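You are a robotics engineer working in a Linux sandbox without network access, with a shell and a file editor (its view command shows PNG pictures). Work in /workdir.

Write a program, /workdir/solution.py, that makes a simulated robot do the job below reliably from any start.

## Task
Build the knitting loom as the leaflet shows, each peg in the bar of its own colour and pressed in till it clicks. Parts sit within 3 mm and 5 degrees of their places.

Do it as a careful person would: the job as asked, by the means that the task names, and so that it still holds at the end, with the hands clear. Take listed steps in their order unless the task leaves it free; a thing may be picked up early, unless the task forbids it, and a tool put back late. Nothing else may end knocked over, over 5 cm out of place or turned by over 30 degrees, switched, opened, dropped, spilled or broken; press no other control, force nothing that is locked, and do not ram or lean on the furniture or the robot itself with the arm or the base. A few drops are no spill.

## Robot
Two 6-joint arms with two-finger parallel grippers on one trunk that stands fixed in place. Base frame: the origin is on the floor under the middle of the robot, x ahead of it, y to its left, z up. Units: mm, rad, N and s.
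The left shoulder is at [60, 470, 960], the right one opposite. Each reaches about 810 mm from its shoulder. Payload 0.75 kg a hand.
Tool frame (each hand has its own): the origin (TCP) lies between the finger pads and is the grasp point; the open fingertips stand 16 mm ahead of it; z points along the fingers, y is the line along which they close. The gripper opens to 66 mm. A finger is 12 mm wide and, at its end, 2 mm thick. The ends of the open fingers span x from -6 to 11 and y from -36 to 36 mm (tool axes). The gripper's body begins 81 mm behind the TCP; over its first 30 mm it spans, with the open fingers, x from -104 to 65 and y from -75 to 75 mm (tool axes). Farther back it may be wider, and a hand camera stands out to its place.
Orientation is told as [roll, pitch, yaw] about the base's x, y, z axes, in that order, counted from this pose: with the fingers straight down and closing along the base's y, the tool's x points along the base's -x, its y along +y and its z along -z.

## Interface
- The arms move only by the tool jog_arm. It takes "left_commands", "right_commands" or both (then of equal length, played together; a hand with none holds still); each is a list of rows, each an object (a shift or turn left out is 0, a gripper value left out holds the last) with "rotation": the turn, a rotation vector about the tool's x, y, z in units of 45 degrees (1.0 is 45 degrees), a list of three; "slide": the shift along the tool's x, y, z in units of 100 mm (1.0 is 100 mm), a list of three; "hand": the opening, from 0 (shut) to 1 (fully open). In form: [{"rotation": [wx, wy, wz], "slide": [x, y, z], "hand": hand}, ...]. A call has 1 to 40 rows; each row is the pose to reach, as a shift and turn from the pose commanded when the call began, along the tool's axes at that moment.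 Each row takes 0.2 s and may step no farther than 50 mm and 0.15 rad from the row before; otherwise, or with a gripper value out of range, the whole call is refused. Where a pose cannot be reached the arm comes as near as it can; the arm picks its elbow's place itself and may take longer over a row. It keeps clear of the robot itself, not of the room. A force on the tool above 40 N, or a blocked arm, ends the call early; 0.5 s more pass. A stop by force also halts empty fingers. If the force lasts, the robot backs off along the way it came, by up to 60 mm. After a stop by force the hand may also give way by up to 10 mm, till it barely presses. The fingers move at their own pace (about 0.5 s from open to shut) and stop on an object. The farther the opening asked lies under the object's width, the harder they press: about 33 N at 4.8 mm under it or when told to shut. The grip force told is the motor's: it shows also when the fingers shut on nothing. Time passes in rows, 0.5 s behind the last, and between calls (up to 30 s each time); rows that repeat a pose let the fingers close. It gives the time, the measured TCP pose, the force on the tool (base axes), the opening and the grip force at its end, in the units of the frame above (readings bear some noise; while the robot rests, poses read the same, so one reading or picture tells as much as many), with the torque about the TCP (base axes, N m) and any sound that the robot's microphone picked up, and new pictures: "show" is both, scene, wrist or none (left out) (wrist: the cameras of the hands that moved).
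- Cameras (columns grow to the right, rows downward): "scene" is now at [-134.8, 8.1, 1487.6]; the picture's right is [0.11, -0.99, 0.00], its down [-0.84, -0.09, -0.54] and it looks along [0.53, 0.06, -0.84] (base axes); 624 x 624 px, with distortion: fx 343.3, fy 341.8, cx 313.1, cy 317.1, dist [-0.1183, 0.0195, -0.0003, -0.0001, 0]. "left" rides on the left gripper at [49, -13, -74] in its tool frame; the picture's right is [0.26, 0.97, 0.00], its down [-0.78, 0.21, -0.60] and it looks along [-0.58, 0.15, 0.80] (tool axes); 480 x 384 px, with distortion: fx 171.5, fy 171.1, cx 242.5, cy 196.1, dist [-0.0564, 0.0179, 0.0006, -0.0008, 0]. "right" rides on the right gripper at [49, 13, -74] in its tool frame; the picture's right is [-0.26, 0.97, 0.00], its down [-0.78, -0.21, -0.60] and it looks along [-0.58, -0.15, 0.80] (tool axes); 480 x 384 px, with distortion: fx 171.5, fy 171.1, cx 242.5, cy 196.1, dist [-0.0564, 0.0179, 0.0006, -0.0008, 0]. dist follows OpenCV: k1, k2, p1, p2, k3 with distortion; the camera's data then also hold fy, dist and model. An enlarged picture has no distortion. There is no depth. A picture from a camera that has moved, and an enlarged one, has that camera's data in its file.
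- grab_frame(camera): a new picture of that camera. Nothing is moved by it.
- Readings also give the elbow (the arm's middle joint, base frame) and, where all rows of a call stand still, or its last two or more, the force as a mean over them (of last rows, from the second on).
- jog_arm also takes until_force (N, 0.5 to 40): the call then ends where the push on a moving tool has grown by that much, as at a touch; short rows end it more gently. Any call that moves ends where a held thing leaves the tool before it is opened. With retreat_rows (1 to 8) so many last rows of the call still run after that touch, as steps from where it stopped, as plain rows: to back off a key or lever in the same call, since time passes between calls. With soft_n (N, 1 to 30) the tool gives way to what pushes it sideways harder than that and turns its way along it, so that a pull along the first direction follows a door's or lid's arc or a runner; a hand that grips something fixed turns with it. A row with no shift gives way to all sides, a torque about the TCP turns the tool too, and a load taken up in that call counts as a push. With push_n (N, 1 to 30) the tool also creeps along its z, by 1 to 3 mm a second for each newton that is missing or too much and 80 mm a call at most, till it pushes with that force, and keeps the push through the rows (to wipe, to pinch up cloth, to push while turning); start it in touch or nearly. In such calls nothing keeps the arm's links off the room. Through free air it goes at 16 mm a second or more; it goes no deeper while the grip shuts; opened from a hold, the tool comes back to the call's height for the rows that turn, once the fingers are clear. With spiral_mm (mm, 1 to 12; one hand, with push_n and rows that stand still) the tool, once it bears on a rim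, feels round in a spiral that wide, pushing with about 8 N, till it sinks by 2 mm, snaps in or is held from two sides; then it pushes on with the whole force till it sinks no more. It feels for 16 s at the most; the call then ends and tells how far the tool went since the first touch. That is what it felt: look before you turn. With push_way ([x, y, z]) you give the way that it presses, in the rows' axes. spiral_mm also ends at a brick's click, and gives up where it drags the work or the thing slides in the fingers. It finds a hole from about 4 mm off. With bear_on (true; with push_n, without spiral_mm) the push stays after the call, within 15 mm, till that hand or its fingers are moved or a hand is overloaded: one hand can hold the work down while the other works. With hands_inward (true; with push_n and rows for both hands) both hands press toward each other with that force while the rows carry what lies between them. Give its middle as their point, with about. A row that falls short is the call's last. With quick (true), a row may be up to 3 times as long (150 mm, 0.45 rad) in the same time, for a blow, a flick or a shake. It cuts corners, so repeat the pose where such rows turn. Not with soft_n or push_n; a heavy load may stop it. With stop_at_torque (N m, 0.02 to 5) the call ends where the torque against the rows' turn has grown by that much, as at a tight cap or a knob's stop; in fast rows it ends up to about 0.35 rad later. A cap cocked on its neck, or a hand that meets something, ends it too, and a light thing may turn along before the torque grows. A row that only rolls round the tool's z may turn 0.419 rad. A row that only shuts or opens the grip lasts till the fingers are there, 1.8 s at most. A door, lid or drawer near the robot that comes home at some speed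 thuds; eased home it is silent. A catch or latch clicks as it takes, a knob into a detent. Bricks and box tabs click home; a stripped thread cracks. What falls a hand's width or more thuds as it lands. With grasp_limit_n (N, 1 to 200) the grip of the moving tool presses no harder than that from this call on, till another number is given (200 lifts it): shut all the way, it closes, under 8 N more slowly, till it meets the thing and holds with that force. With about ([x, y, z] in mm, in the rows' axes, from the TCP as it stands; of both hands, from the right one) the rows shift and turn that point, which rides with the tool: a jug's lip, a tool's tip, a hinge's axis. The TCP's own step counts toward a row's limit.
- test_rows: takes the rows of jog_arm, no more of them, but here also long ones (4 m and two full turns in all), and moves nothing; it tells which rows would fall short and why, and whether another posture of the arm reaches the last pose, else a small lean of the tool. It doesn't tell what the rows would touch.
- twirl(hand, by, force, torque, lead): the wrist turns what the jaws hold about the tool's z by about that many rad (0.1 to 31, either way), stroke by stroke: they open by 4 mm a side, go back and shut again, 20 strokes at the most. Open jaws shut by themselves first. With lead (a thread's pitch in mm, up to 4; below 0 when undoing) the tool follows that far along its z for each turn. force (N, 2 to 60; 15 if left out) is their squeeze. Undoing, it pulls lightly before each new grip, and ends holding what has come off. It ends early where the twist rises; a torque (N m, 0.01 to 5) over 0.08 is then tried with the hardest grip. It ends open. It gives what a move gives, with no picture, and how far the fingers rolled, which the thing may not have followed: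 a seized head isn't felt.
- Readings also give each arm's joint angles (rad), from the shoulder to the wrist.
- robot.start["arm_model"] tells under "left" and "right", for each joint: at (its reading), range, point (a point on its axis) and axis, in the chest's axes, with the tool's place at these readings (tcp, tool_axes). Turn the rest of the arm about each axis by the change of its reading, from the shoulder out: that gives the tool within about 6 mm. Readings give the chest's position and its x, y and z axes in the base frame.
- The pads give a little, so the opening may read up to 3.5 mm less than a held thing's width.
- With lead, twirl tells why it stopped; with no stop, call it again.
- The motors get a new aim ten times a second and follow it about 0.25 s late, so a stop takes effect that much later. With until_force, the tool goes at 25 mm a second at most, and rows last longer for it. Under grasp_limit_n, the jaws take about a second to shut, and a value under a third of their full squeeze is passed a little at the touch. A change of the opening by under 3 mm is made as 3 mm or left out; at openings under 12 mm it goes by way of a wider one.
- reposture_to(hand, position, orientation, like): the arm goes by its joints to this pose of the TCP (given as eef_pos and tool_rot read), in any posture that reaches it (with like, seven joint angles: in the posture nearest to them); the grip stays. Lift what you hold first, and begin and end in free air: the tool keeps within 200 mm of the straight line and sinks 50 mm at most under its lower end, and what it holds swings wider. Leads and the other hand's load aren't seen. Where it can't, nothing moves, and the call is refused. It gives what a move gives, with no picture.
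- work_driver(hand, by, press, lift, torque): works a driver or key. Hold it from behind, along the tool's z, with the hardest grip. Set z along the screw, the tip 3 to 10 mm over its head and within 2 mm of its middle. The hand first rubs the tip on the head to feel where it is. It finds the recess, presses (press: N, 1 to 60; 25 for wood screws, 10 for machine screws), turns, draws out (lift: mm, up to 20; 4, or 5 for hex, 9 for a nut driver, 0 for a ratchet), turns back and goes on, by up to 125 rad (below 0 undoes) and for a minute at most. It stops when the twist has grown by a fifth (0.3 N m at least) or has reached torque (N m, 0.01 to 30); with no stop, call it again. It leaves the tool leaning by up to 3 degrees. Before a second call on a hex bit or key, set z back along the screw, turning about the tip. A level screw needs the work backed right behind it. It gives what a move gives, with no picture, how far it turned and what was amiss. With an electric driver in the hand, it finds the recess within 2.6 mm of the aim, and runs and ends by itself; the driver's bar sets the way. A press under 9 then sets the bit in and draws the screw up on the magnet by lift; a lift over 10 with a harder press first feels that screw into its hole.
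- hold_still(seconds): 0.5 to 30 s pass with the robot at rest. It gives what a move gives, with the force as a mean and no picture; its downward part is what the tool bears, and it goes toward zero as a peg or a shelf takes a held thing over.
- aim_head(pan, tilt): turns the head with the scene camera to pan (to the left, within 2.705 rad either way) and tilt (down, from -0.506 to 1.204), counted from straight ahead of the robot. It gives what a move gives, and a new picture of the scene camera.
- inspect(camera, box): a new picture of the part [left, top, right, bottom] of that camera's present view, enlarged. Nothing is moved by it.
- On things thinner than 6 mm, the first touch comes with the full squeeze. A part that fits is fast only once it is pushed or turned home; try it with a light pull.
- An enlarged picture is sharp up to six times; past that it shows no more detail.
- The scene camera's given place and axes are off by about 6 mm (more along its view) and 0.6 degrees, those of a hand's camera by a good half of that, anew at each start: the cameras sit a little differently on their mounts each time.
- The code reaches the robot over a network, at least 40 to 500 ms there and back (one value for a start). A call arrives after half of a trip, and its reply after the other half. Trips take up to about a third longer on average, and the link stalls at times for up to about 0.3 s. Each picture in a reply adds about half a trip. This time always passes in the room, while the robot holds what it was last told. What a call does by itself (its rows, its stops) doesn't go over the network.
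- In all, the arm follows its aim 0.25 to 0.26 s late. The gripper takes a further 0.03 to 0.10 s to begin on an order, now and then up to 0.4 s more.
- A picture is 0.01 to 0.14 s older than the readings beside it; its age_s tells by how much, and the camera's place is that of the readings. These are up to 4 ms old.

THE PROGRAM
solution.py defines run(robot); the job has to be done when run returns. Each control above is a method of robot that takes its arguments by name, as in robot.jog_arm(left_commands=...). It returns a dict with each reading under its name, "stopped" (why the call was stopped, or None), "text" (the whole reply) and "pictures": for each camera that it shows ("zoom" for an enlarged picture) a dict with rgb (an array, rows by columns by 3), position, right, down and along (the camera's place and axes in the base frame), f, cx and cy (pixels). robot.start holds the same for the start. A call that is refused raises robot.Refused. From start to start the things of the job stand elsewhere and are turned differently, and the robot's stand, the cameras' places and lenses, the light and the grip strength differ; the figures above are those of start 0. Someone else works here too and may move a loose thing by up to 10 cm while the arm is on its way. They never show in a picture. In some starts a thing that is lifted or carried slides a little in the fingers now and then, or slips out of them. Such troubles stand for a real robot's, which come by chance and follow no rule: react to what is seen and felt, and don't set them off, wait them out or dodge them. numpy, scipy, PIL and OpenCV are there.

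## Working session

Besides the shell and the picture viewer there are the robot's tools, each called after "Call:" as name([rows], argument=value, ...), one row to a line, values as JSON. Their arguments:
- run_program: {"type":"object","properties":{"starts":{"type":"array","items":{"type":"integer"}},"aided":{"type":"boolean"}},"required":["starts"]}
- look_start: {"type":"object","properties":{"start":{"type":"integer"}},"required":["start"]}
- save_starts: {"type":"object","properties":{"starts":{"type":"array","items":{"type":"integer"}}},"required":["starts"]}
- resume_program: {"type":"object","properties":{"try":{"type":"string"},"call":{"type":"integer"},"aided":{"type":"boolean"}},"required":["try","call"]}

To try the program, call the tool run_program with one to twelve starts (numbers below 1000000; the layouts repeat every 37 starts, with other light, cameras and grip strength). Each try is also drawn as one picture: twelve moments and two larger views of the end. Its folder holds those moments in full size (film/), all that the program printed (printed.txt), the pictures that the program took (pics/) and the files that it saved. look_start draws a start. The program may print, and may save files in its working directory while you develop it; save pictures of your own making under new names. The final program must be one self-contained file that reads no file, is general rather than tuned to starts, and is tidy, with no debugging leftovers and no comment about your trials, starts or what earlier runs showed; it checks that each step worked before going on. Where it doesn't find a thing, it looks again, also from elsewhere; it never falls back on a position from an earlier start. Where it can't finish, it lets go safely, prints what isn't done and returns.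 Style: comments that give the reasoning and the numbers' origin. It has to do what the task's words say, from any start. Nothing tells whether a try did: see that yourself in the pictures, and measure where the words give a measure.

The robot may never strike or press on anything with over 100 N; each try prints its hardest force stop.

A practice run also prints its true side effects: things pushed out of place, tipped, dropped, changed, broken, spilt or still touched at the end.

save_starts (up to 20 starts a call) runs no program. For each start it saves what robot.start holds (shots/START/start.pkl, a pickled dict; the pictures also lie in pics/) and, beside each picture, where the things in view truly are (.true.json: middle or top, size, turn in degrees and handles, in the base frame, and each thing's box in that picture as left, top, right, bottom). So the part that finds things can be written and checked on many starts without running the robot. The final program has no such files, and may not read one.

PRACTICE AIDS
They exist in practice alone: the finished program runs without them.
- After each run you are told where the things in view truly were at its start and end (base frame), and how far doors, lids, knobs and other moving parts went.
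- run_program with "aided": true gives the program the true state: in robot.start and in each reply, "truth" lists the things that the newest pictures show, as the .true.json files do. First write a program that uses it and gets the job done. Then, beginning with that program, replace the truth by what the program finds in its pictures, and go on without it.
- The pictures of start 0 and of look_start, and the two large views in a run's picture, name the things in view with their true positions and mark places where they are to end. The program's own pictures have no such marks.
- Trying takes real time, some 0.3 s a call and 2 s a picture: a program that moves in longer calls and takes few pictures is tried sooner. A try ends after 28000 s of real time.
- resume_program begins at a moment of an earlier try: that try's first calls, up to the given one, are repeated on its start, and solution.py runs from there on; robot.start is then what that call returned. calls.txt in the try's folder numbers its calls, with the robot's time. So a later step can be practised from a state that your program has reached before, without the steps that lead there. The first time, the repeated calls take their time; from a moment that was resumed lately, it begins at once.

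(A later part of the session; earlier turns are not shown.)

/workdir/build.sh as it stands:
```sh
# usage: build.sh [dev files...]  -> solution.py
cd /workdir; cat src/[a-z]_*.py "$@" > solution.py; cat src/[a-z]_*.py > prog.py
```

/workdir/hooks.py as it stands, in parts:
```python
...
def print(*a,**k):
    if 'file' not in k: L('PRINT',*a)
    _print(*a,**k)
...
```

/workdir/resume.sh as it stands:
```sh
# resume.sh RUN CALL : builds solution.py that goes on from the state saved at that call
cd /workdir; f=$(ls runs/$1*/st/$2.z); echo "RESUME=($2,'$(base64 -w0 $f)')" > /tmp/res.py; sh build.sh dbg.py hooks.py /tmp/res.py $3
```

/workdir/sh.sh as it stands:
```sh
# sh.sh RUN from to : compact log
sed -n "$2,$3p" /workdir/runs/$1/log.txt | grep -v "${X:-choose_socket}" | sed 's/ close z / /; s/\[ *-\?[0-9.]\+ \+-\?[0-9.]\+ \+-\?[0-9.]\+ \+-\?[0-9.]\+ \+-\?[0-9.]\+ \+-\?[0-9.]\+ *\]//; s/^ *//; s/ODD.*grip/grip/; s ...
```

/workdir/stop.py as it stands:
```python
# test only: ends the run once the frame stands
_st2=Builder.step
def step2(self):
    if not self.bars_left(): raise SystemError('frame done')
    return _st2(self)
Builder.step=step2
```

Call:
resume_program(try="054_start535", call=236, aided=true)

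```text
start 535: the program ran to its end; ended at 623 s after 117 calls; force stops 0; side effects: none; picture: runs/055_start535/film.png
truly, at the start (base frame, mm): loom bar middle [486.0, 156.0, 749.0], turned 30.0 degrees; loom bar middle [483.0, 61.0, 749.0], turned -7.0 degrees; loom bar middle [304.0, 40.0, 749.0], turned 73.0 degrees; loom bar middle [629.0, 116.0, 749.0], turned 65.0 degrees; loom peg middle [465.0, -101.0, 770.0], turned 103.0 degrees; loom peg middle [571.0, -78.0, 770.0], turned 103.0 degrees; loom peg middle [422.0, -72.0, 770.0], turned 103.0 degrees; loom peg middle [527.0, -48.0, 770.0], turned 103.0 degrees; loom peg middle [492.0, -56.0, 770.0], turned 103.0 degrees; loom peg middle [598.0, -33.0, 770.0], turned 103.0 degrees; loom peg middle [536.0, -85.0, 770.0], turned 103.0 degrees; loom peg middle [606.0, -70.0, 770.0], turned 103.0 degrees; loom peg middle [457.0, -64.0, 770.0], turned 103.0 degrees; loom peg middle [500.0, -93.0, 770.0], turned 103.0 degrees; loom peg middle [562.0, -41.0, 770.0], turned 103.0 degrees; loom peg middle [430.0, -109.0, 770.0], turned 103.0 degrees
truly, at the end (base frame, mm): loom bar middle [385.0, 80.0, 749.0], turned -33.0 degrees; loom bar middle [335.0, 5.0, 749.0], turned -33.0 degrees; loom bar middle [322.0, 67.0, 749.0], turned 57.0 degrees; loom bar middle [398.0, 18.0, 749.0], turned 57.0 degrees; loom peg middle [465.0, -101.0, 770.0], turned 103.0 degrees; loom peg middle [571.0, -78.0, 770.0], turned 103.0 degrees; loom peg middle [422.0, -72.0, 770.0], turned 103.0 degrees; loom peg middle [527.0, -48.0, 770.0], turned 103.0 degrees; loom peg middle [492.0, -56.0, 770.0], turned 103.0 degrees; loom peg middle [598.0, -33.0, 770.0], turned 103.0 degrees; loom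 peg middle [536.0, -85.0, 770.0], turned 103.0 degrees; loom peg middle [606.0, -70.0, 770.0], turned 103.0 degrees; loom peg middle [457.0, -64.0, 770.0], turned 103.0 degrees; loom peg middle [500.0, -93.0, 770.0], turned 103.0 degrees; loom peg middle [562.0, -41.0, 770.0], turned 103.0 degrees; loom peg middle [430.0, -109.0, 770.0], turned 103.0 degrees
Looking again: cannot make out the purple bar.
Looking again: cannot make out the purple bar.
Looking again: cannot make out the purple bar.
Looking again: stopped in row 7 (left hand): the held thing left the tool; the commanded pose is now the measured one.
The purple bar has slipped out of the fingers.
SystemError: frame done
```

```bash
cd /workdir; sh sh.sh 055_start535 1 600 | grep -vE "notch_off" | cut -c1-170 | sed -n 20,75p; grep -n TEXT runs/055_start535/log.txt | cut -c1-200
```

```text
v008 c258 h OK tealbarb 194:0.90 pinkbarb 209:0.97 yellowbb 201:0.93 racka 463:0.84 
check_bars [1, 2, 3] 0.77 0.78 0.36 527.57 
lay c258 t443 left
locate (2.7s)
v009 c263 l wide w NO tealbarb 197:0.92 purplebb 148:0.01 grip [13. -1.5 18.4] [-37. 6. -44.]
seek_held 52:0.03 [13.04 -1.53 18.37] x[ 32.83 41.28 -22.38] z[-36.74 5.56 -43.62] w19.2 q0 (1.4s)
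v010 c263 l FIRST w NO tealbarb 198:0.93 purplebb 149:0.01 grip [13. -1.5 18.4] [-37. 6. -44.]
PRINT Looking again: cannot make out the purple bar.
survey c275 t487
v011 c276 h wide z OK tealbarb 201:0.93 pinkbarb 210:0.97 yellowbb 207:0.90 purplebb 249:0.03 racka 1767:0.91 ODD purplebb 249:0.0
seek purple bar q0 True 634.7 106.9 110.3 250:0.16 (0.6s)
v012 c276 h OK tealbarb 202:0.95 pinkbarb 209:0.97 yellowbb 206:0.91 purplebb 256:0.90 racka 1767:0.90 
v013 c277 h OK tealbarb 193:0.91 pinkbarb 209:0.97 yellowbb 199:0.93 purplebb 0:0.50 racka 467:0.84 
check_bars [1, 2, 3] 0.80 0.76 0.37 193.92 
pick_bar c277 t487 purple bar
choose_bar_grasp left [11.53 -0.14 21.55] z[-0.52 -0.16 -0.84] y[ 0.3 -0.96 0. ] 46 False strain 2.2 
locate (3.2s)
v014 c282 l wide w OK purplebb 177:0.98 
v015 c284 l close w OK purplebb 198:0.96 
miss 0.61 h22.6 a0.1 F[ 3. -2. 2.] w46.2 lag[ 3.8 -1.6 8.4] 
v016 c286 l close w OK purplebb 186:0.98 
miss 2.73 h-0.1 a0.6 F[-6. 3. 3.] w46.2 lag[ 3.8 -1.6 8.4] 
TEXT 288 jog_arm stopped in row 7 (left hand): the held thing left the tool; the commanded pose is now the measured one
KEYS {'stopped in row 7 (left hand)': 'the held thing left the tool; the commanded pose is now the measured one'}
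PRINT Looking again: stopped in row 7 (left hand): the held thing left the tool; the commanded pose is now the measured one.
survey c288 t511
PRINT The purple bar has slipped out of the fingers.
v017 c294 h wide z OK tealbarb 200:0.93 pinkbarb 209:0.95 yellowbb 205:0.92 purplebb 0:0.50 racka 1766:0.90 
seek purple bar q0 True 632.3 105.4 -50.4 237:0.15 (0.7s)
v018 c294 h OK tealbarb 200:0.95 pinkbarb 209:0.95 yellowbb 205:0.92 purplebb 241:0.96 racka 1767:0.90 
v019 c295 h OK tealbarb 193:0.91 pinkbarb 209:0.94 yellowbb 199:0.93 purplebb 0:0.50 racka 466:0.84 
check_bars [1, 2, 3] 0.77 0.77 0.37 200.29 
pick_bar c295 t522 purple bar
choose_bar_grasp left [-11.51 0. 21.55] z[ 0.55 0. -0.84] y[0. 1. 0.] 66.0 False strain 1.9 
locate (2.7s)
v020 c300 l wide w OK purplebb 161:0.70 
v021 c302 l close w OK purplebb 120:0.93 
miss 2.59 h21.8 a0.5 F[ 3. -2. 4.] w66.0 lag[ 4.2 -0.2 7.5] 
v022 c304 l close w OK purplebb 120:0.94 
miss 1.70 h22.3 a0.2 F[ 2. -2. 3.] w66.0 lag[ 3.8 -0.6 7. ] 
v023 c306 l close w OK purplebb 150:0.70 
miss 2.12 h-1.7 a0.1 F[-8. 6. 6.] w66.0 lag[ 3.8 -0.6 7. ] 
seek_held 131:0.91 [ 0.27 0.16 22.06] x[-47.62 0.89 31.86] z[-31.84 1.16 -47.63] w19.5 q0 
choose_aside 2.1 496.0 160.0 -75.5 tool [ 0.15 -0.54 -0.83] (0.5s)
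lay c309 t549 left
v024 c312 l wide w OK purplebb 135:0.77 grip [ 0.4 0. 22.1] [-32. 1. -48.]
v025 c314 l wide w OK purplebb 82:0.94 grip [ 0.4 0.1 22.1] [-32. 1. -48.]
miss 0.86 h4.4 a0.3 F[ 1. -1. 2.] w19.2 lag[ 3.2 -0.8 3.6] 
v026 c316 l wide w OK purplebb 80:0.94 grip [ 0.3 0.1 22.2] [-32. 1. -48.]
miss 0.74 h2.9 a0.5 F[ 0. -1. 4.] w19.2 lag[ 3.2 -0.8 3.6] 
survey c318 t564
v027 c322 h wide z OK tealbarb 200:0.92 pinkbarb 209:0.96 yellowbb 206:0.91 purplebb 247:0.99 racka 1767:0.91 
v028 c323 h OK tealbarb 193:0.90 pinkbarb 209:0.98 yellowbb 198:0.96 purplebb 178:0.99 racka 466:0.83 
check_bars [1, 2, 3] 1.19 0.77 0.36 100.85 
pick_bar c323 t571 purple bar
choose_bar_grasp left [ 2.51 0. 20.96] z[ 0.15 0. -0.99] y[0. 1. 0.] 32.0 True strain 0.0 
42:   TEXT 288 jog_arm stopped in row 7 (left hand): the held thing left the tool; the commanded pose is now the measured one
```

```bash
cd /workdir; sh resume.sh 054_start535 218 stop.py; cat src/a_geom.py src/b_shapes.py; sed -n 275,330p src/f_plan.py
```

```text
"""Builds the knitting loom: four notched bars joined to a square, then twelve pegs.

The arms are soft and their readings are off by millimetres and degrees, so nothing is
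done blind: the outlines of the known shapes are fitted to the hand camera's pictures,
which gives the held part and its goal in one frame, and the hand is corrected until
they agree. Lengths are in mm, angles in rad, poses are 4 x 4 matrices.
"""
from copy import copy
from itertools import product

import cv2
import numpy as np

# ---------------------------------------------------------------- geometry

TABLE = 740.0                       # height of the table top
UP = np.array([0.0, 0.0, 1.0])
FINGERS_DOWN = np.diag([-1.0, 1.0, -1.0])   # the tool's axes at roll = pitch = yaw = 0


def turn(vector):
    """Rotation matrix of a rotation vector."""
    return cv2.Rodrigues(np.asarray(vector, float))[0]


def turn_vector(R):
    """Rotation vector of a rotation matrix (exact for the smallest turns too)."""
    sine = np.array([R[2, 1] - R[1, 2], R[0, 2] - R[2, 0], R[1, 0] - R[0, 1]]) / 2
    size, cosine = np.linalg.norm(sine), (np.trace(R[:3, :3]) - 1) / 2
    if cosine < -0.9:
        return cv2.Rodrigues(np.ascontiguousarray(R[:3, :3]))[0].ravel()
    return sine * np.arctan2(size, cosine) / max(size, 1e-12)


def pose(R=np.eye(3), p=(0, 0, 0)):
    T = np.eye(4)
    T[:3, :3], T[:3, 3] = R, p
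    return T


def shift(*p):
    return pose(p=np.ravel(p))


def flat(x, y, yaw):
    """Pose of a thing that lies on the table."""
    return pose(turn(UP * yaw), (x, y, TABLE))


HALF_TURN = pose(turn(UP * np.pi))


def inverse(T):
    return np.linalg.inv(T)


def apply(T, points):
    return np.asarray(points, float) @ T[:3, :3].T + T[:3, 3]


def nudged(T, change):
    """T shifted by change[:3] and turned about its own origin by change[3:] (base axes)."""
    return pose(turn(change[3:]) @ T[:3, :3], T[:3, 3] + change[:3])


def difference(A, B):
    """The change that nudges B onto A."""
    return np.r_[A[:3, 3] - B[:3, 3], turn_vector(A[:3, :3] @ B[:3, :3].T)]


def unit(v):
    return v / np.maximum(np.linalg.norm(v, axis=-1, keepdims=True), 1e-12)


def dot(a, b):
    return (a * b).sum(-1)


def heading(v):
    return np.arctan2(v[1], v[0])


def wrap(angle, period=2 * np.pi):
    return (angle + period / 2) % period - period / 2


def from_axes(axes, position):
    """Pose from three axes that were rounded, squared up again."""
    u, _, vt = np.linalg.svd(np.array(axes, float).T)
    return pose(u @ vt, position)


def tool_turn(yaw, tilt):
    """Fingers pointing down, then swung out towards yaw by tilt; the camera hangs low."""
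    return turn(UP * yaw) @ turn([0, -tilt, 0]) @ FINGERS_DOWN


# ---------------------------------------------------------------- shapes
# Sizes were measured in enlarged hand-camera pictures. Each shape tells which lines of
# sight it blocks, and lists points of its outline as seen from an eye: rows of
# [point, tangent, outward direction, is the rim of a hole].

TEAL, PINK, YELLOW, PURPLE, WOOD, DARK, UNKNOWN = range(1, 8)
NAMES = {TEAL: "teal", PINK: "pink", YELLOW: "yellow", PURPLE: "purple"}
BAR_LENGTH, BAR_WIDTH, BAR_HEIGHT = 132.0, 20.0, 18.0
HOLES = (-45.0, -15.0, 15.0, 45.0)  # along a bar; the outer two lie in the notches
SPAN = 90.0                         # between the notches, and so between parallel bars
RACK_LENGTH, RACK_WIDTH, RACK_HEIGHT = 214.0, 68.0, 20.0
PIN, PEG_LENGTH = 14.0, 47.4        # a peg's origin is the tip of its pin
SLOTS = [shift(36.0 * (i - 2.5), y, RACK_HEIGHT - PIN) for y in (19.0, -19.0) for i in range(6)]
SOCKETS = [shift(x, 0, BAR_HEIGHT - PIN) for x in HOLES]    # a peg's pose, home in a bar
LYING = pose(turn([0, 1.55, 0]), (-PEG_LENGTH / 2, 0, 5.6))     # and on collar and head, along x
PAD = np.array([3.0, 0.0, 9.0])     # the middle of the fingertips' pads, in the tool's frame


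def passes_through(normals, limits, eye, points):
    """Which lines from the eye to the points cross the solid normals @ p <= limits."""
    rate, room = (points - eye) @ normals.T, limits - normals @ eye
    at = room / np.where(abs(rate) < 1e-9, 1e-9, rate)
    enter = np.where(rate <= -1e-9, at, 0).max(1)
    leave = np.where(rate > -1e-9, at, 1).min(1)
    return np.maximum(enter, 0) < np.minimum(leave, 1)


def signed_distance(beyond):
    """From how far a point lies beyond a solid's faces in each direction; below 0 inside."""
    return np.linalg.norm(np.maximum(beyond, 0), axis=-1) + np.minimum(beyond.max(-1), 0)


class Prism:
    """A side profile (x, z), drawn out across y, with holes from above."""
    quarters = 0    # by how many quarter turns it has rolled over

    def __init__(self, colour, profile, width, blocks, holes=(), spacing=1.5):
        self.colour, half = colour, width / 2
        self.blocks = [(np.array([x0, -half, z0]), np.array([x1, half, z1]))
                       for x0, x1, z0, z1 in blocks]
        corners = np.array([(x, 0, z) for x, z in profile], float)
        following = np.roll(corners, -1, 0)
        self.centre = (corners.min(0) + corners.max(0)) / 2
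        self.radius = np.hypot(np.linalg.norm(corners - self.centre, axis=1).max(), half)
        across = np.array([0.0, 1.0, 0.0])
        normals = np.cross(across, unit(following - corners))
        normals *= np.sign(np.cross(following, corners)[:, 1].sum())    # point them outward
        creases = []                # start, end and the normals of the two faces
        for i, (a, b) in enumerate(zip(corners, following)):
            creases += [(a + s * half * across, b + s * half * across, normals[i], s * across)
                        for s in (-1, 1)]
            if dot(normals[i - 1], b - a) < 0:
                creases.append((a - half * across, a + half * across, normals[i - 1], normals[i]))
        rows = []
        for a, b, first, second in creases:
            count = int(max(1, np.linalg.norm(b - a) // spacing))
            rows += [np.r_[a + (b - a) * (j + 0.5) / count, unit(b - a), first, second]
                     for j in range(count)]
        self.creases = np.array(rows)
        ring = [np.array([np.cos(a), np.sin(a), 0]) for a in np.arange(20) * np.pi / 10]
        self.rims = np.array([np.r_[hole + 4.15 * u, np.cross(UP, u), -u, 1]
                              for hole in holes for u in ring]).reshape(-1, 10)

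    def rolled(self, quarters, height):
        """The same, turned about its length and resting on z = 0 again, so much high."""
        R, other = turn([quarters * np.pi / 2, 0, 0]), copy(self)
        other.quarters, other.centre = quarters, UP * height / 2
        T = pose(R, other.centre - R @ self.centre)
        other.blocks = [np.sort(apply(T, np.array(block)), 0) for block in self.blocks]
        other.creases = np.c_[apply(T, self.creases[:, :3]), self.creases[:, 3:] @ np.kron(np.eye(3), R.T)]
        other.rims = np.c_[apply(T, self.rims[:, :3]), self.rims[:, 3:6] @ R.T, self.rims[:, 6:9] @ R.T,
                           self.rims[:, 9]]
        return other

    def blocks_sight(self, eye, points):
        faces = np.r_[np.eye(3), -np.eye(3)]
        return np.any([passes_through(faces, np.r_[high, -low] - 0.15, eye, points)
                       for low, high in self.blocks], 0)

    def outline(self, eye):
        point, tangent, first, second = np.split(self.creases, 4, 1)
        facing = np.array([dot(unit(eye - point), normal) for normal in (first, second)])
        # A face seen at under 4 degrees mirrors the table, and its far edge is lost.
        edge = (facing.min(0) <= 0) & (facing.max(0) > 0.07)
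        return np.r_[np.c_[point, tangent, first + second, 0 * point[:, 0]][edge], self.rims]

    def distance(self, points):
        return np.min([signed_distance(np.maximum(low - points, points - high))
                       for low, high in self.blocks], 0)


def bar_shape(colour):
    """Teal and pink lie with their notches up, yellow and purple with them down."""
    end, top, floor, half, chamfer = BAR_LENGTH / 2, BAR_HEIGHT, BAR_HEIGHT / 2, 10.5, 1.0
    profile = [(-end, 0), (end, 0), (end, top)]
    for x in (SPAN / 2, -SPAN / 2):
        profile += [(x + half + chamfer, top), (x + half, top - chamfer), (x + half, floor),
                    (x - half, floor), (x - half, top - chamfer), (x - half - chamfer, top)]
    profile.append((-end, top))
    inner, outer = SPAN / 2 - half - chamfer / 2, SPAN / 2 + half + chamfer / 2
    blocks = [(-end, end, 0, floor), (-end, -outer, 0, top), (-inner, inner, 0, top),
              (outer, end, 0, top)]
    holes = [np.array([x, 0, top]) for x in HOLES]
    if colour in (YELLOW, PURPLE):
        profile = [(x, top - z) for x, z in profile]
        blocks = [(x0, x1, top - z1, top - z0) for x0, x1, z0, z1 in blocks]
    else:
        holes[0][2] = holes[3][2] = floor
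    return Prism(colour, profile, BAR_WIDTH, blocks, holes)


# A bar that is dropped may come to rest on any of its four faces.
BAR_SHAPES = {colour: [bar_shape(colour).rolled(quarters, height)
                       for quarters, height in enumerate([BAR_HEIGHT, BAR_WIDTH] * 2)] for colour in NAMES}


def rack_shape():
    end, top = RACK_LENGTH / 2, RACK_HEIGHT
    return Prism(WOOD, [(-end, 0), (end, 0), (end, top), (-end, top)], RACK_WIDTH,
                 [(-end, end, 0, top)], [apply(slot, PIN * UP) for slot in SLOTS], 3.0)


class PegShape:
    """Pin, collar, shaft and head, as (height, radius) turned about z."""
    PROFILE = np.array([(0, 2.4), (1.6, 3.7), (PIN, 3.7), (PIN, 5.9), (16.6, 5.9), (17.5, 4.9),
                        (40, 4.9), (42.2, 6.5), (45, 6.5), (PEG_LENGTH, 4.1)])
    colour, centre, radius = UNKNOWN, UP * PEG_LENGTH / 2, PEG_LENGTH / 2 + 1

    def __init__(self):
        cones = np.c_[self.PROFILE[:-1], self.PROFILE[1:]]
        self.cones = cones[cones[:, 2] > cones[:, 0]]

    def blocks_sight(self, eye, points):
        z0, r0, z1, r1 = self.cones.T
        ray, slope = points - eye, (r1 - r0) / (z1 - z0)
        rise = np.where(abs(ray[:, 2:]) < 1e-9, 1e-9, ray[:, 2:])
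        ends = (z0 + 0.02 - eye[2]) / rise, (z1 - 0.02 - eye[2]) / rise
        low, high = np.maximum(np.minimum(*ends), 0), np.minimum(np.maximum(*ends), 1)
        # Along a ray, distance from the axis squared less radius squared is a parabola.
        start, growth = r0 - 0.1 + slope * (eye[2] - z0), slope * rise
        a = dot(ray[:, :2], ray[:, :2])[:, None] - growth ** 2
        b = (ray[:, :2] @ eye[:2])[:, None] - start * growth
        c = eye[:2] @ eye[:2] - start ** 2
        vertex = np.clip(-b / np.where(abs(a) < 1e-9, 1e-9, a), low, high)
        least = np.min([a * t * t + 2 * b * t + c for t in (low, high, vertex)], 0)
        return ((low < high) & (least < 0)).any(1)

    def outline(self, eye):
        angles = np.arange(36) * np.pi / 18
        out = np.c_[np.cos(angles), np.sin(angles), 0 * angles]
        steps = unit(np.diff(np.r_[[(0, 0)], self.PROFILE, [(PEG_LENGTH, 0)]], axis=0))
        normals = out * steps[:, :1, None] - UP * steps[:, 1:, None]
        point = out * self.PROFILE[:, 1:, None] + UP * self.PROFILE[:, :1, None]
        edge = (dot(eye - point, normals[:-1]) > 0) != (dot(eye - point, normals[1:]) > 0)
        rows = [np.concatenate([point, np.broadcast_to(np.cross(UP, out), point.shape),
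                                normals[:-1] + normals[1:]], 2)[edge]]
        for z0, r0, z1, r1 in self.cones:
            grazing = (r0 + (r1 - r0) / (z1 - z0) * (eye[2] - z0)) / max(np.hypot(*eye[:2]), 1e-6)
            if abs(grazing) < 1:
                count = int(np.ceil((z1 - z0) / 0.8))
                t = (np.arange(count)[:, None] + 0.5) / count
                for angle in heading(eye) + np.arccos(grazing) * np.array([-1, 1]):
                    u = np.array([np.cos(angle), np.sin(angle), 0])
                    line = u * (r1 - r0) + UP * (z1 - z0)
                    rows.append(np.c_[u * r0 + UP * z0 + line * t, 0 * t + unit(line), 0 * t + u])
        rows = np.vstack(rows)
        return np.c_[rows, np.zeros(len(rows))]

    def distance(self, points):
        """Signed, to a cylinder as wide as the head."""
        return signed_distance(np.stack([np.hypot(points[..., 0], points[..., 1]) - 6.5,
                                         abs(points[..., 2] - PEG_LENGTH / 2) - PEG_LENGTH / 2], -1))


def peg_at(middle, axis):
    """A peg's pose from its middle and the way to its head; x points down, as in LYING."""
    across = unit(np.cross(UP + (1e-3, 0, 0), axis))
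    return from_axes([np.cross(across, axis), across, axis], middle - axis * PEG_LENGTH / 2)


class FingerShape:
    """The two wedge-shaped fingers in the tool's frame, at a given opening."""
    colour, centre, radius = DARK, np.zeros(3), 150.0
    TIP, BACK, FRONT, THICK = 16.0, -1.8, 7.6, 3.4      # the tip's z, its x from-to, its y
    BACK_SLOPE, FRONT_SLOPE, INNER_SLOPE, OUTER_SLOPE = 0.37, 0.21, 0.11, 0.41

    def __init__(self, opening):
        self.half = opening / 2

    def section(self, s):
        """x from-to and outer y of a finger, s behind its tip."""
        return (self.BACK - self.BACK_SLOPE * s, self.FRONT + self.FRONT_SLOPE * s,
                self.half + self.THICK + self.OUTER_SLOPE * s)

    def blocks_sight(self, eye, points):
        wedge = np.array([(0, 0, 1), (0, -1, 0), (-1, 0, self.BACK_SLOPE),
                          (1, 0, self.FRONT_SLOPE), (0, 1, self.OUTER_SLOPE)])
        back, front, outer = self.section(self.TIP)
        root = np.r_[np.eye(3), -np.eye(3)]     # the bulge where a finger is mounted
        solids = ((wedge, np.array([self.TIP, -self.half, -back, front, outer]) - 0.2),
                  (root, np.array([29, self.half + 31, -43, 35, -self.half - 3, 90])))
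        return np.any([passes_through(faces * (1, s, 1), limits, eye, points)
                       for faces, limits in solids for s in (-1, 1)], 0)

    def surface(self):
        """Points on the fingers, the camera and the gripper's body, to test for room."""
        points = []
        for s in np.arange(0, 81, 4):
            back, front, outer = self.section(s)
            inner = self.half + self.INNER_SLOPE * s
            points += [(x, sign * y, self.TIP - s) for x in np.linspace(back, front, 4)
                       for y in np.linspace(inner, outer, 4) for sign in (-1, 1)]
        points += [(x, y, -81) for x in np.linspace(-104, 65, 15) for y in np.linspace(-75, 75, 13)]
        points += [(-104, y, z) for y in np.linspace(-75, 75, 13) for z in (-93, -105, -117, -129)]
        return np.array(points + [(x, y, -70) for x in (40, 50, 60) for y in range(-30, 31, 10)])

    def outline(self, eye):
        (back, front, outer), (back2, front2, outer2) = self.section(0), self.section(20)
        inner, z = self.half, self.TIP
        lines = np.array([
            [(back, inner, z), (front, inner, z), (0, -1, 1)],
            [(back, inner, z), (back2, inner + 20 * self.INNER_SLOPE, z - 20), (0, -1, 0)],
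            [(front, outer, z), (front2, outer2, z - 20), (1, 0, 1)]])
        return np.array([np.r_[a + (b - a) * t, unit(b - a), out, 0]
                         for a, b, out in np.r_[lines, lines * (1, -1, 1)]
                         for t in np.linspace(0.12, 0.88, 12)])


class Part:
    """A shape at a pose, and the part that it stands in or is joined to."""

    def __init__(self, shape, T, host=None):
        self.shape, self.colour, self.T, self.host = shape, shape and shape.colour, T, host
        self.perched = False                    # has it fallen onto something else?
        self.tally = np.zeros((2, 2, 2))        # of the last fit; see support()

    @property
    def root(self):
        return self.host.root if self.host else self

    @property
    def middle(self):
        return apply(self.T, self.shape.centre)

    @property
    def name(self):
        kind = "peg" if isinstance(self.shape, PegShape) else "bar"
        return f"{NAMES[self.colour]} {kind}" if self.colour in NAMES else "rack"

    def distance(self, points):
        return self.shape.distance(apply(inverse(self.T), points))



def choose_peg_aside(bench, hand, hole):
    """Where to let go of the held peg, with the fingers 3 mm clear of the table, so that a
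    hand can stand it up from there."""
    peg, grasp = hand.held, pinch(*STANDING_UP)
    lift = shift(max(3 - apply(LYING @ inverse(hand.grip), FINGERS_AT_PEG)[:, 2].min(), 0) * UP)
    poses, points = spots(bench, FOOTPRINT * 0.4, np.arange(16) * np.pi / 8)
    room = np.min([part.distance(points).min(1) for part in bench.standing()], 0)
    poses = poses[(room > 22) & (bench.room_on_table(points).min(1) > 30)]      # it may roll
    then, best = standing_up_costs(bench, hole, peg), (35.0, None)
    for T, taker in product(bench.dice.permutation(poses)[:3000] @ LYING, bench.hands):
        # Taking it counts threefold, or it would only be laid aside once more.
        laying, taking = lift @ T @ inverse(hand.grip), T @ grasp
        if 3 * (then[taker] + taker.strain(taking)) + hand.strain(laying) < best[0]:
            cost = 3 * (then[taker] + effort(bench, taker, taking, peg)) + effort(bench, hand, laying, peg)
            best = min(best, (cost, T), key=lambda option: option[0])
    if best[1] is None:
        raise Trouble(f"no way to stand the {peg.name} up")
    return lift @ best[1]
```

Call:
resume_program(try="054_start535", call=218, aided=true)

```text
start 535: the program ran to its end; ended at 471 s after 58 calls; force stops 0; side effects: none; picture: runs/056_start535/film.png
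truly, at the start (base frame, mm): loom bar middle [486.0, 156.0, 749.0], turned 30.0 degrees; loom bar middle [483.0, 61.0, 749.0], turned -7.0 degrees; loom bar middle [304.0, 40.0, 749.0], turned 73.0 degrees; loom bar middle [629.0, 116.0, 749.0], turned 65.0 degrees; loom peg middle [465.0, -101.0, 770.0], turned 103.0 degrees; loom peg middle [571.0, -78.0, 770.0], turned 103.0 degrees; loom peg middle [422.0, -72.0, 770.0], turned 103.0 degrees; loom peg middle [527.0, -48.0, 770.0], turned 103.0 degrees; loom peg middle [492.0, -56.0, 770.0], turned 103.0 degrees; loom peg middle [598.0, -33.0, 770.0], turned 103.0 degrees; loom peg middle [536.0, -85.0, 770.0], turned 103.0 degrees; loom peg middle [606.0, -70.0, 770.0], turned 103.0 degrees; loom peg middle [457.0, -64.0, 770.0], turned 103.0 degrees; loom peg middle [500.0, -93.0, 770.0], turned 103.0 degrees; loom peg middle [562.0, -41.0, 770.0], turned 103.0 degrees; loom peg middle [430.0, -109.0, 770.0], turned 103.0 degrees
truly, at the end (base frame, mm): loom bar middle [384.0, 81.0, 749.0], turned -33.0 degrees; loom bar middle [335.0, 5.0, 749.0], turned -33.0 degrees; loom bar middle [322.0, 68.0, 749.0], turned 57.0 degrees; loom bar middle [397.0, 18.0, 749.0], turned 57.0 degrees; loom peg middle [465.0, -101.0, 770.0], turned 103.0 degrees; loom peg middle [571.0, -78.0, 770.0], turned 103.0 degrees; loom peg middle [422.0, -72.0, 770.0], turned 103.0 degrees; loom peg middle [527.0, -48.0, 770.0], turned 103.0 degrees; loom peg middle [492.0, -56.0, 770.0], turned 103.0 degrees; loom peg middle [598.0, -33.0, 770.0], turned 103.0 degrees; loom peg middle [536.0, -85.0, 770.0], turned 103.0 degrees; loom peg middle [606.0, -70.0, 770.0], turned 103.0 degrees; loom peg middle [457.0, -64.0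, 770.0], turned 103.0 degrees; loom peg middle [500.0, -93.0, 770.0], turned 103.0 degrees; loom peg middle [562.0, -41.0, 770.0], turned 103.0 degrees; loom peg middle [430.0, -109.0, 770.0], turned 103.0 degrees
SystemError: frame done
```

```bash
cd /workdir; awk 'length>108{print FILENAME": "FNR": "length": "$0}' src/*.py; grep -n -iE "start [0-9]|trial|run [0-9]|earlier run|debug|todo|test" src/*.py; cat > /tmp/unused.py <<'EOF'
import ast,re
s=open('/workdir/prog.py').read(); t=ast.parse(s)
names=set()
for n in ast.walk(t):
    if isinstance(n,(ast.FunctionDef,ast.ClassDef)): names.add(n.name)
for n in t.body:
    if isinstance(n,ast.Assign):
        for x in ast.walk(n.targets[0]):
            if isinstance(x,ast.Name): names.add(x.id)
for n in ast.walk(t):
    if isinstance(n,ast.Attribute) and isinstance(n.ctx,ast.Store): names.add(n.attr)
print([n for n in names if len(re.findall(r'\b'+n+r'\b',s))<2])
EOF
sh build.sh dbg.py hooks.py; python /tmp/unused.py; wc -l prog.py
```

```text
src/f_plan.py: 115: 109:         cost, T = choose_aside(bench, hand, site, to_edge @ pose(turn([way * 0.85, 0, 0])) @ to_edge, padded)
src/g_build.py: 67: 110:         for x, y, yaw in ((230, 330, 0), (330, 180, -0.5), (400, 120, 0), (330, 150, -1.0), (370, 200, -0.2)):
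src/g_build.py: 310: 109:         grips, thought = [about_pads(turn(askew * share)) @ centred for share in (1, 0.7, 0.4, 0)], bar.shape
src/b_shapes.py:206:        """Points on the fingers, the camera and the gripper's body, to test for room."""
['run']
2030 prog.py
```

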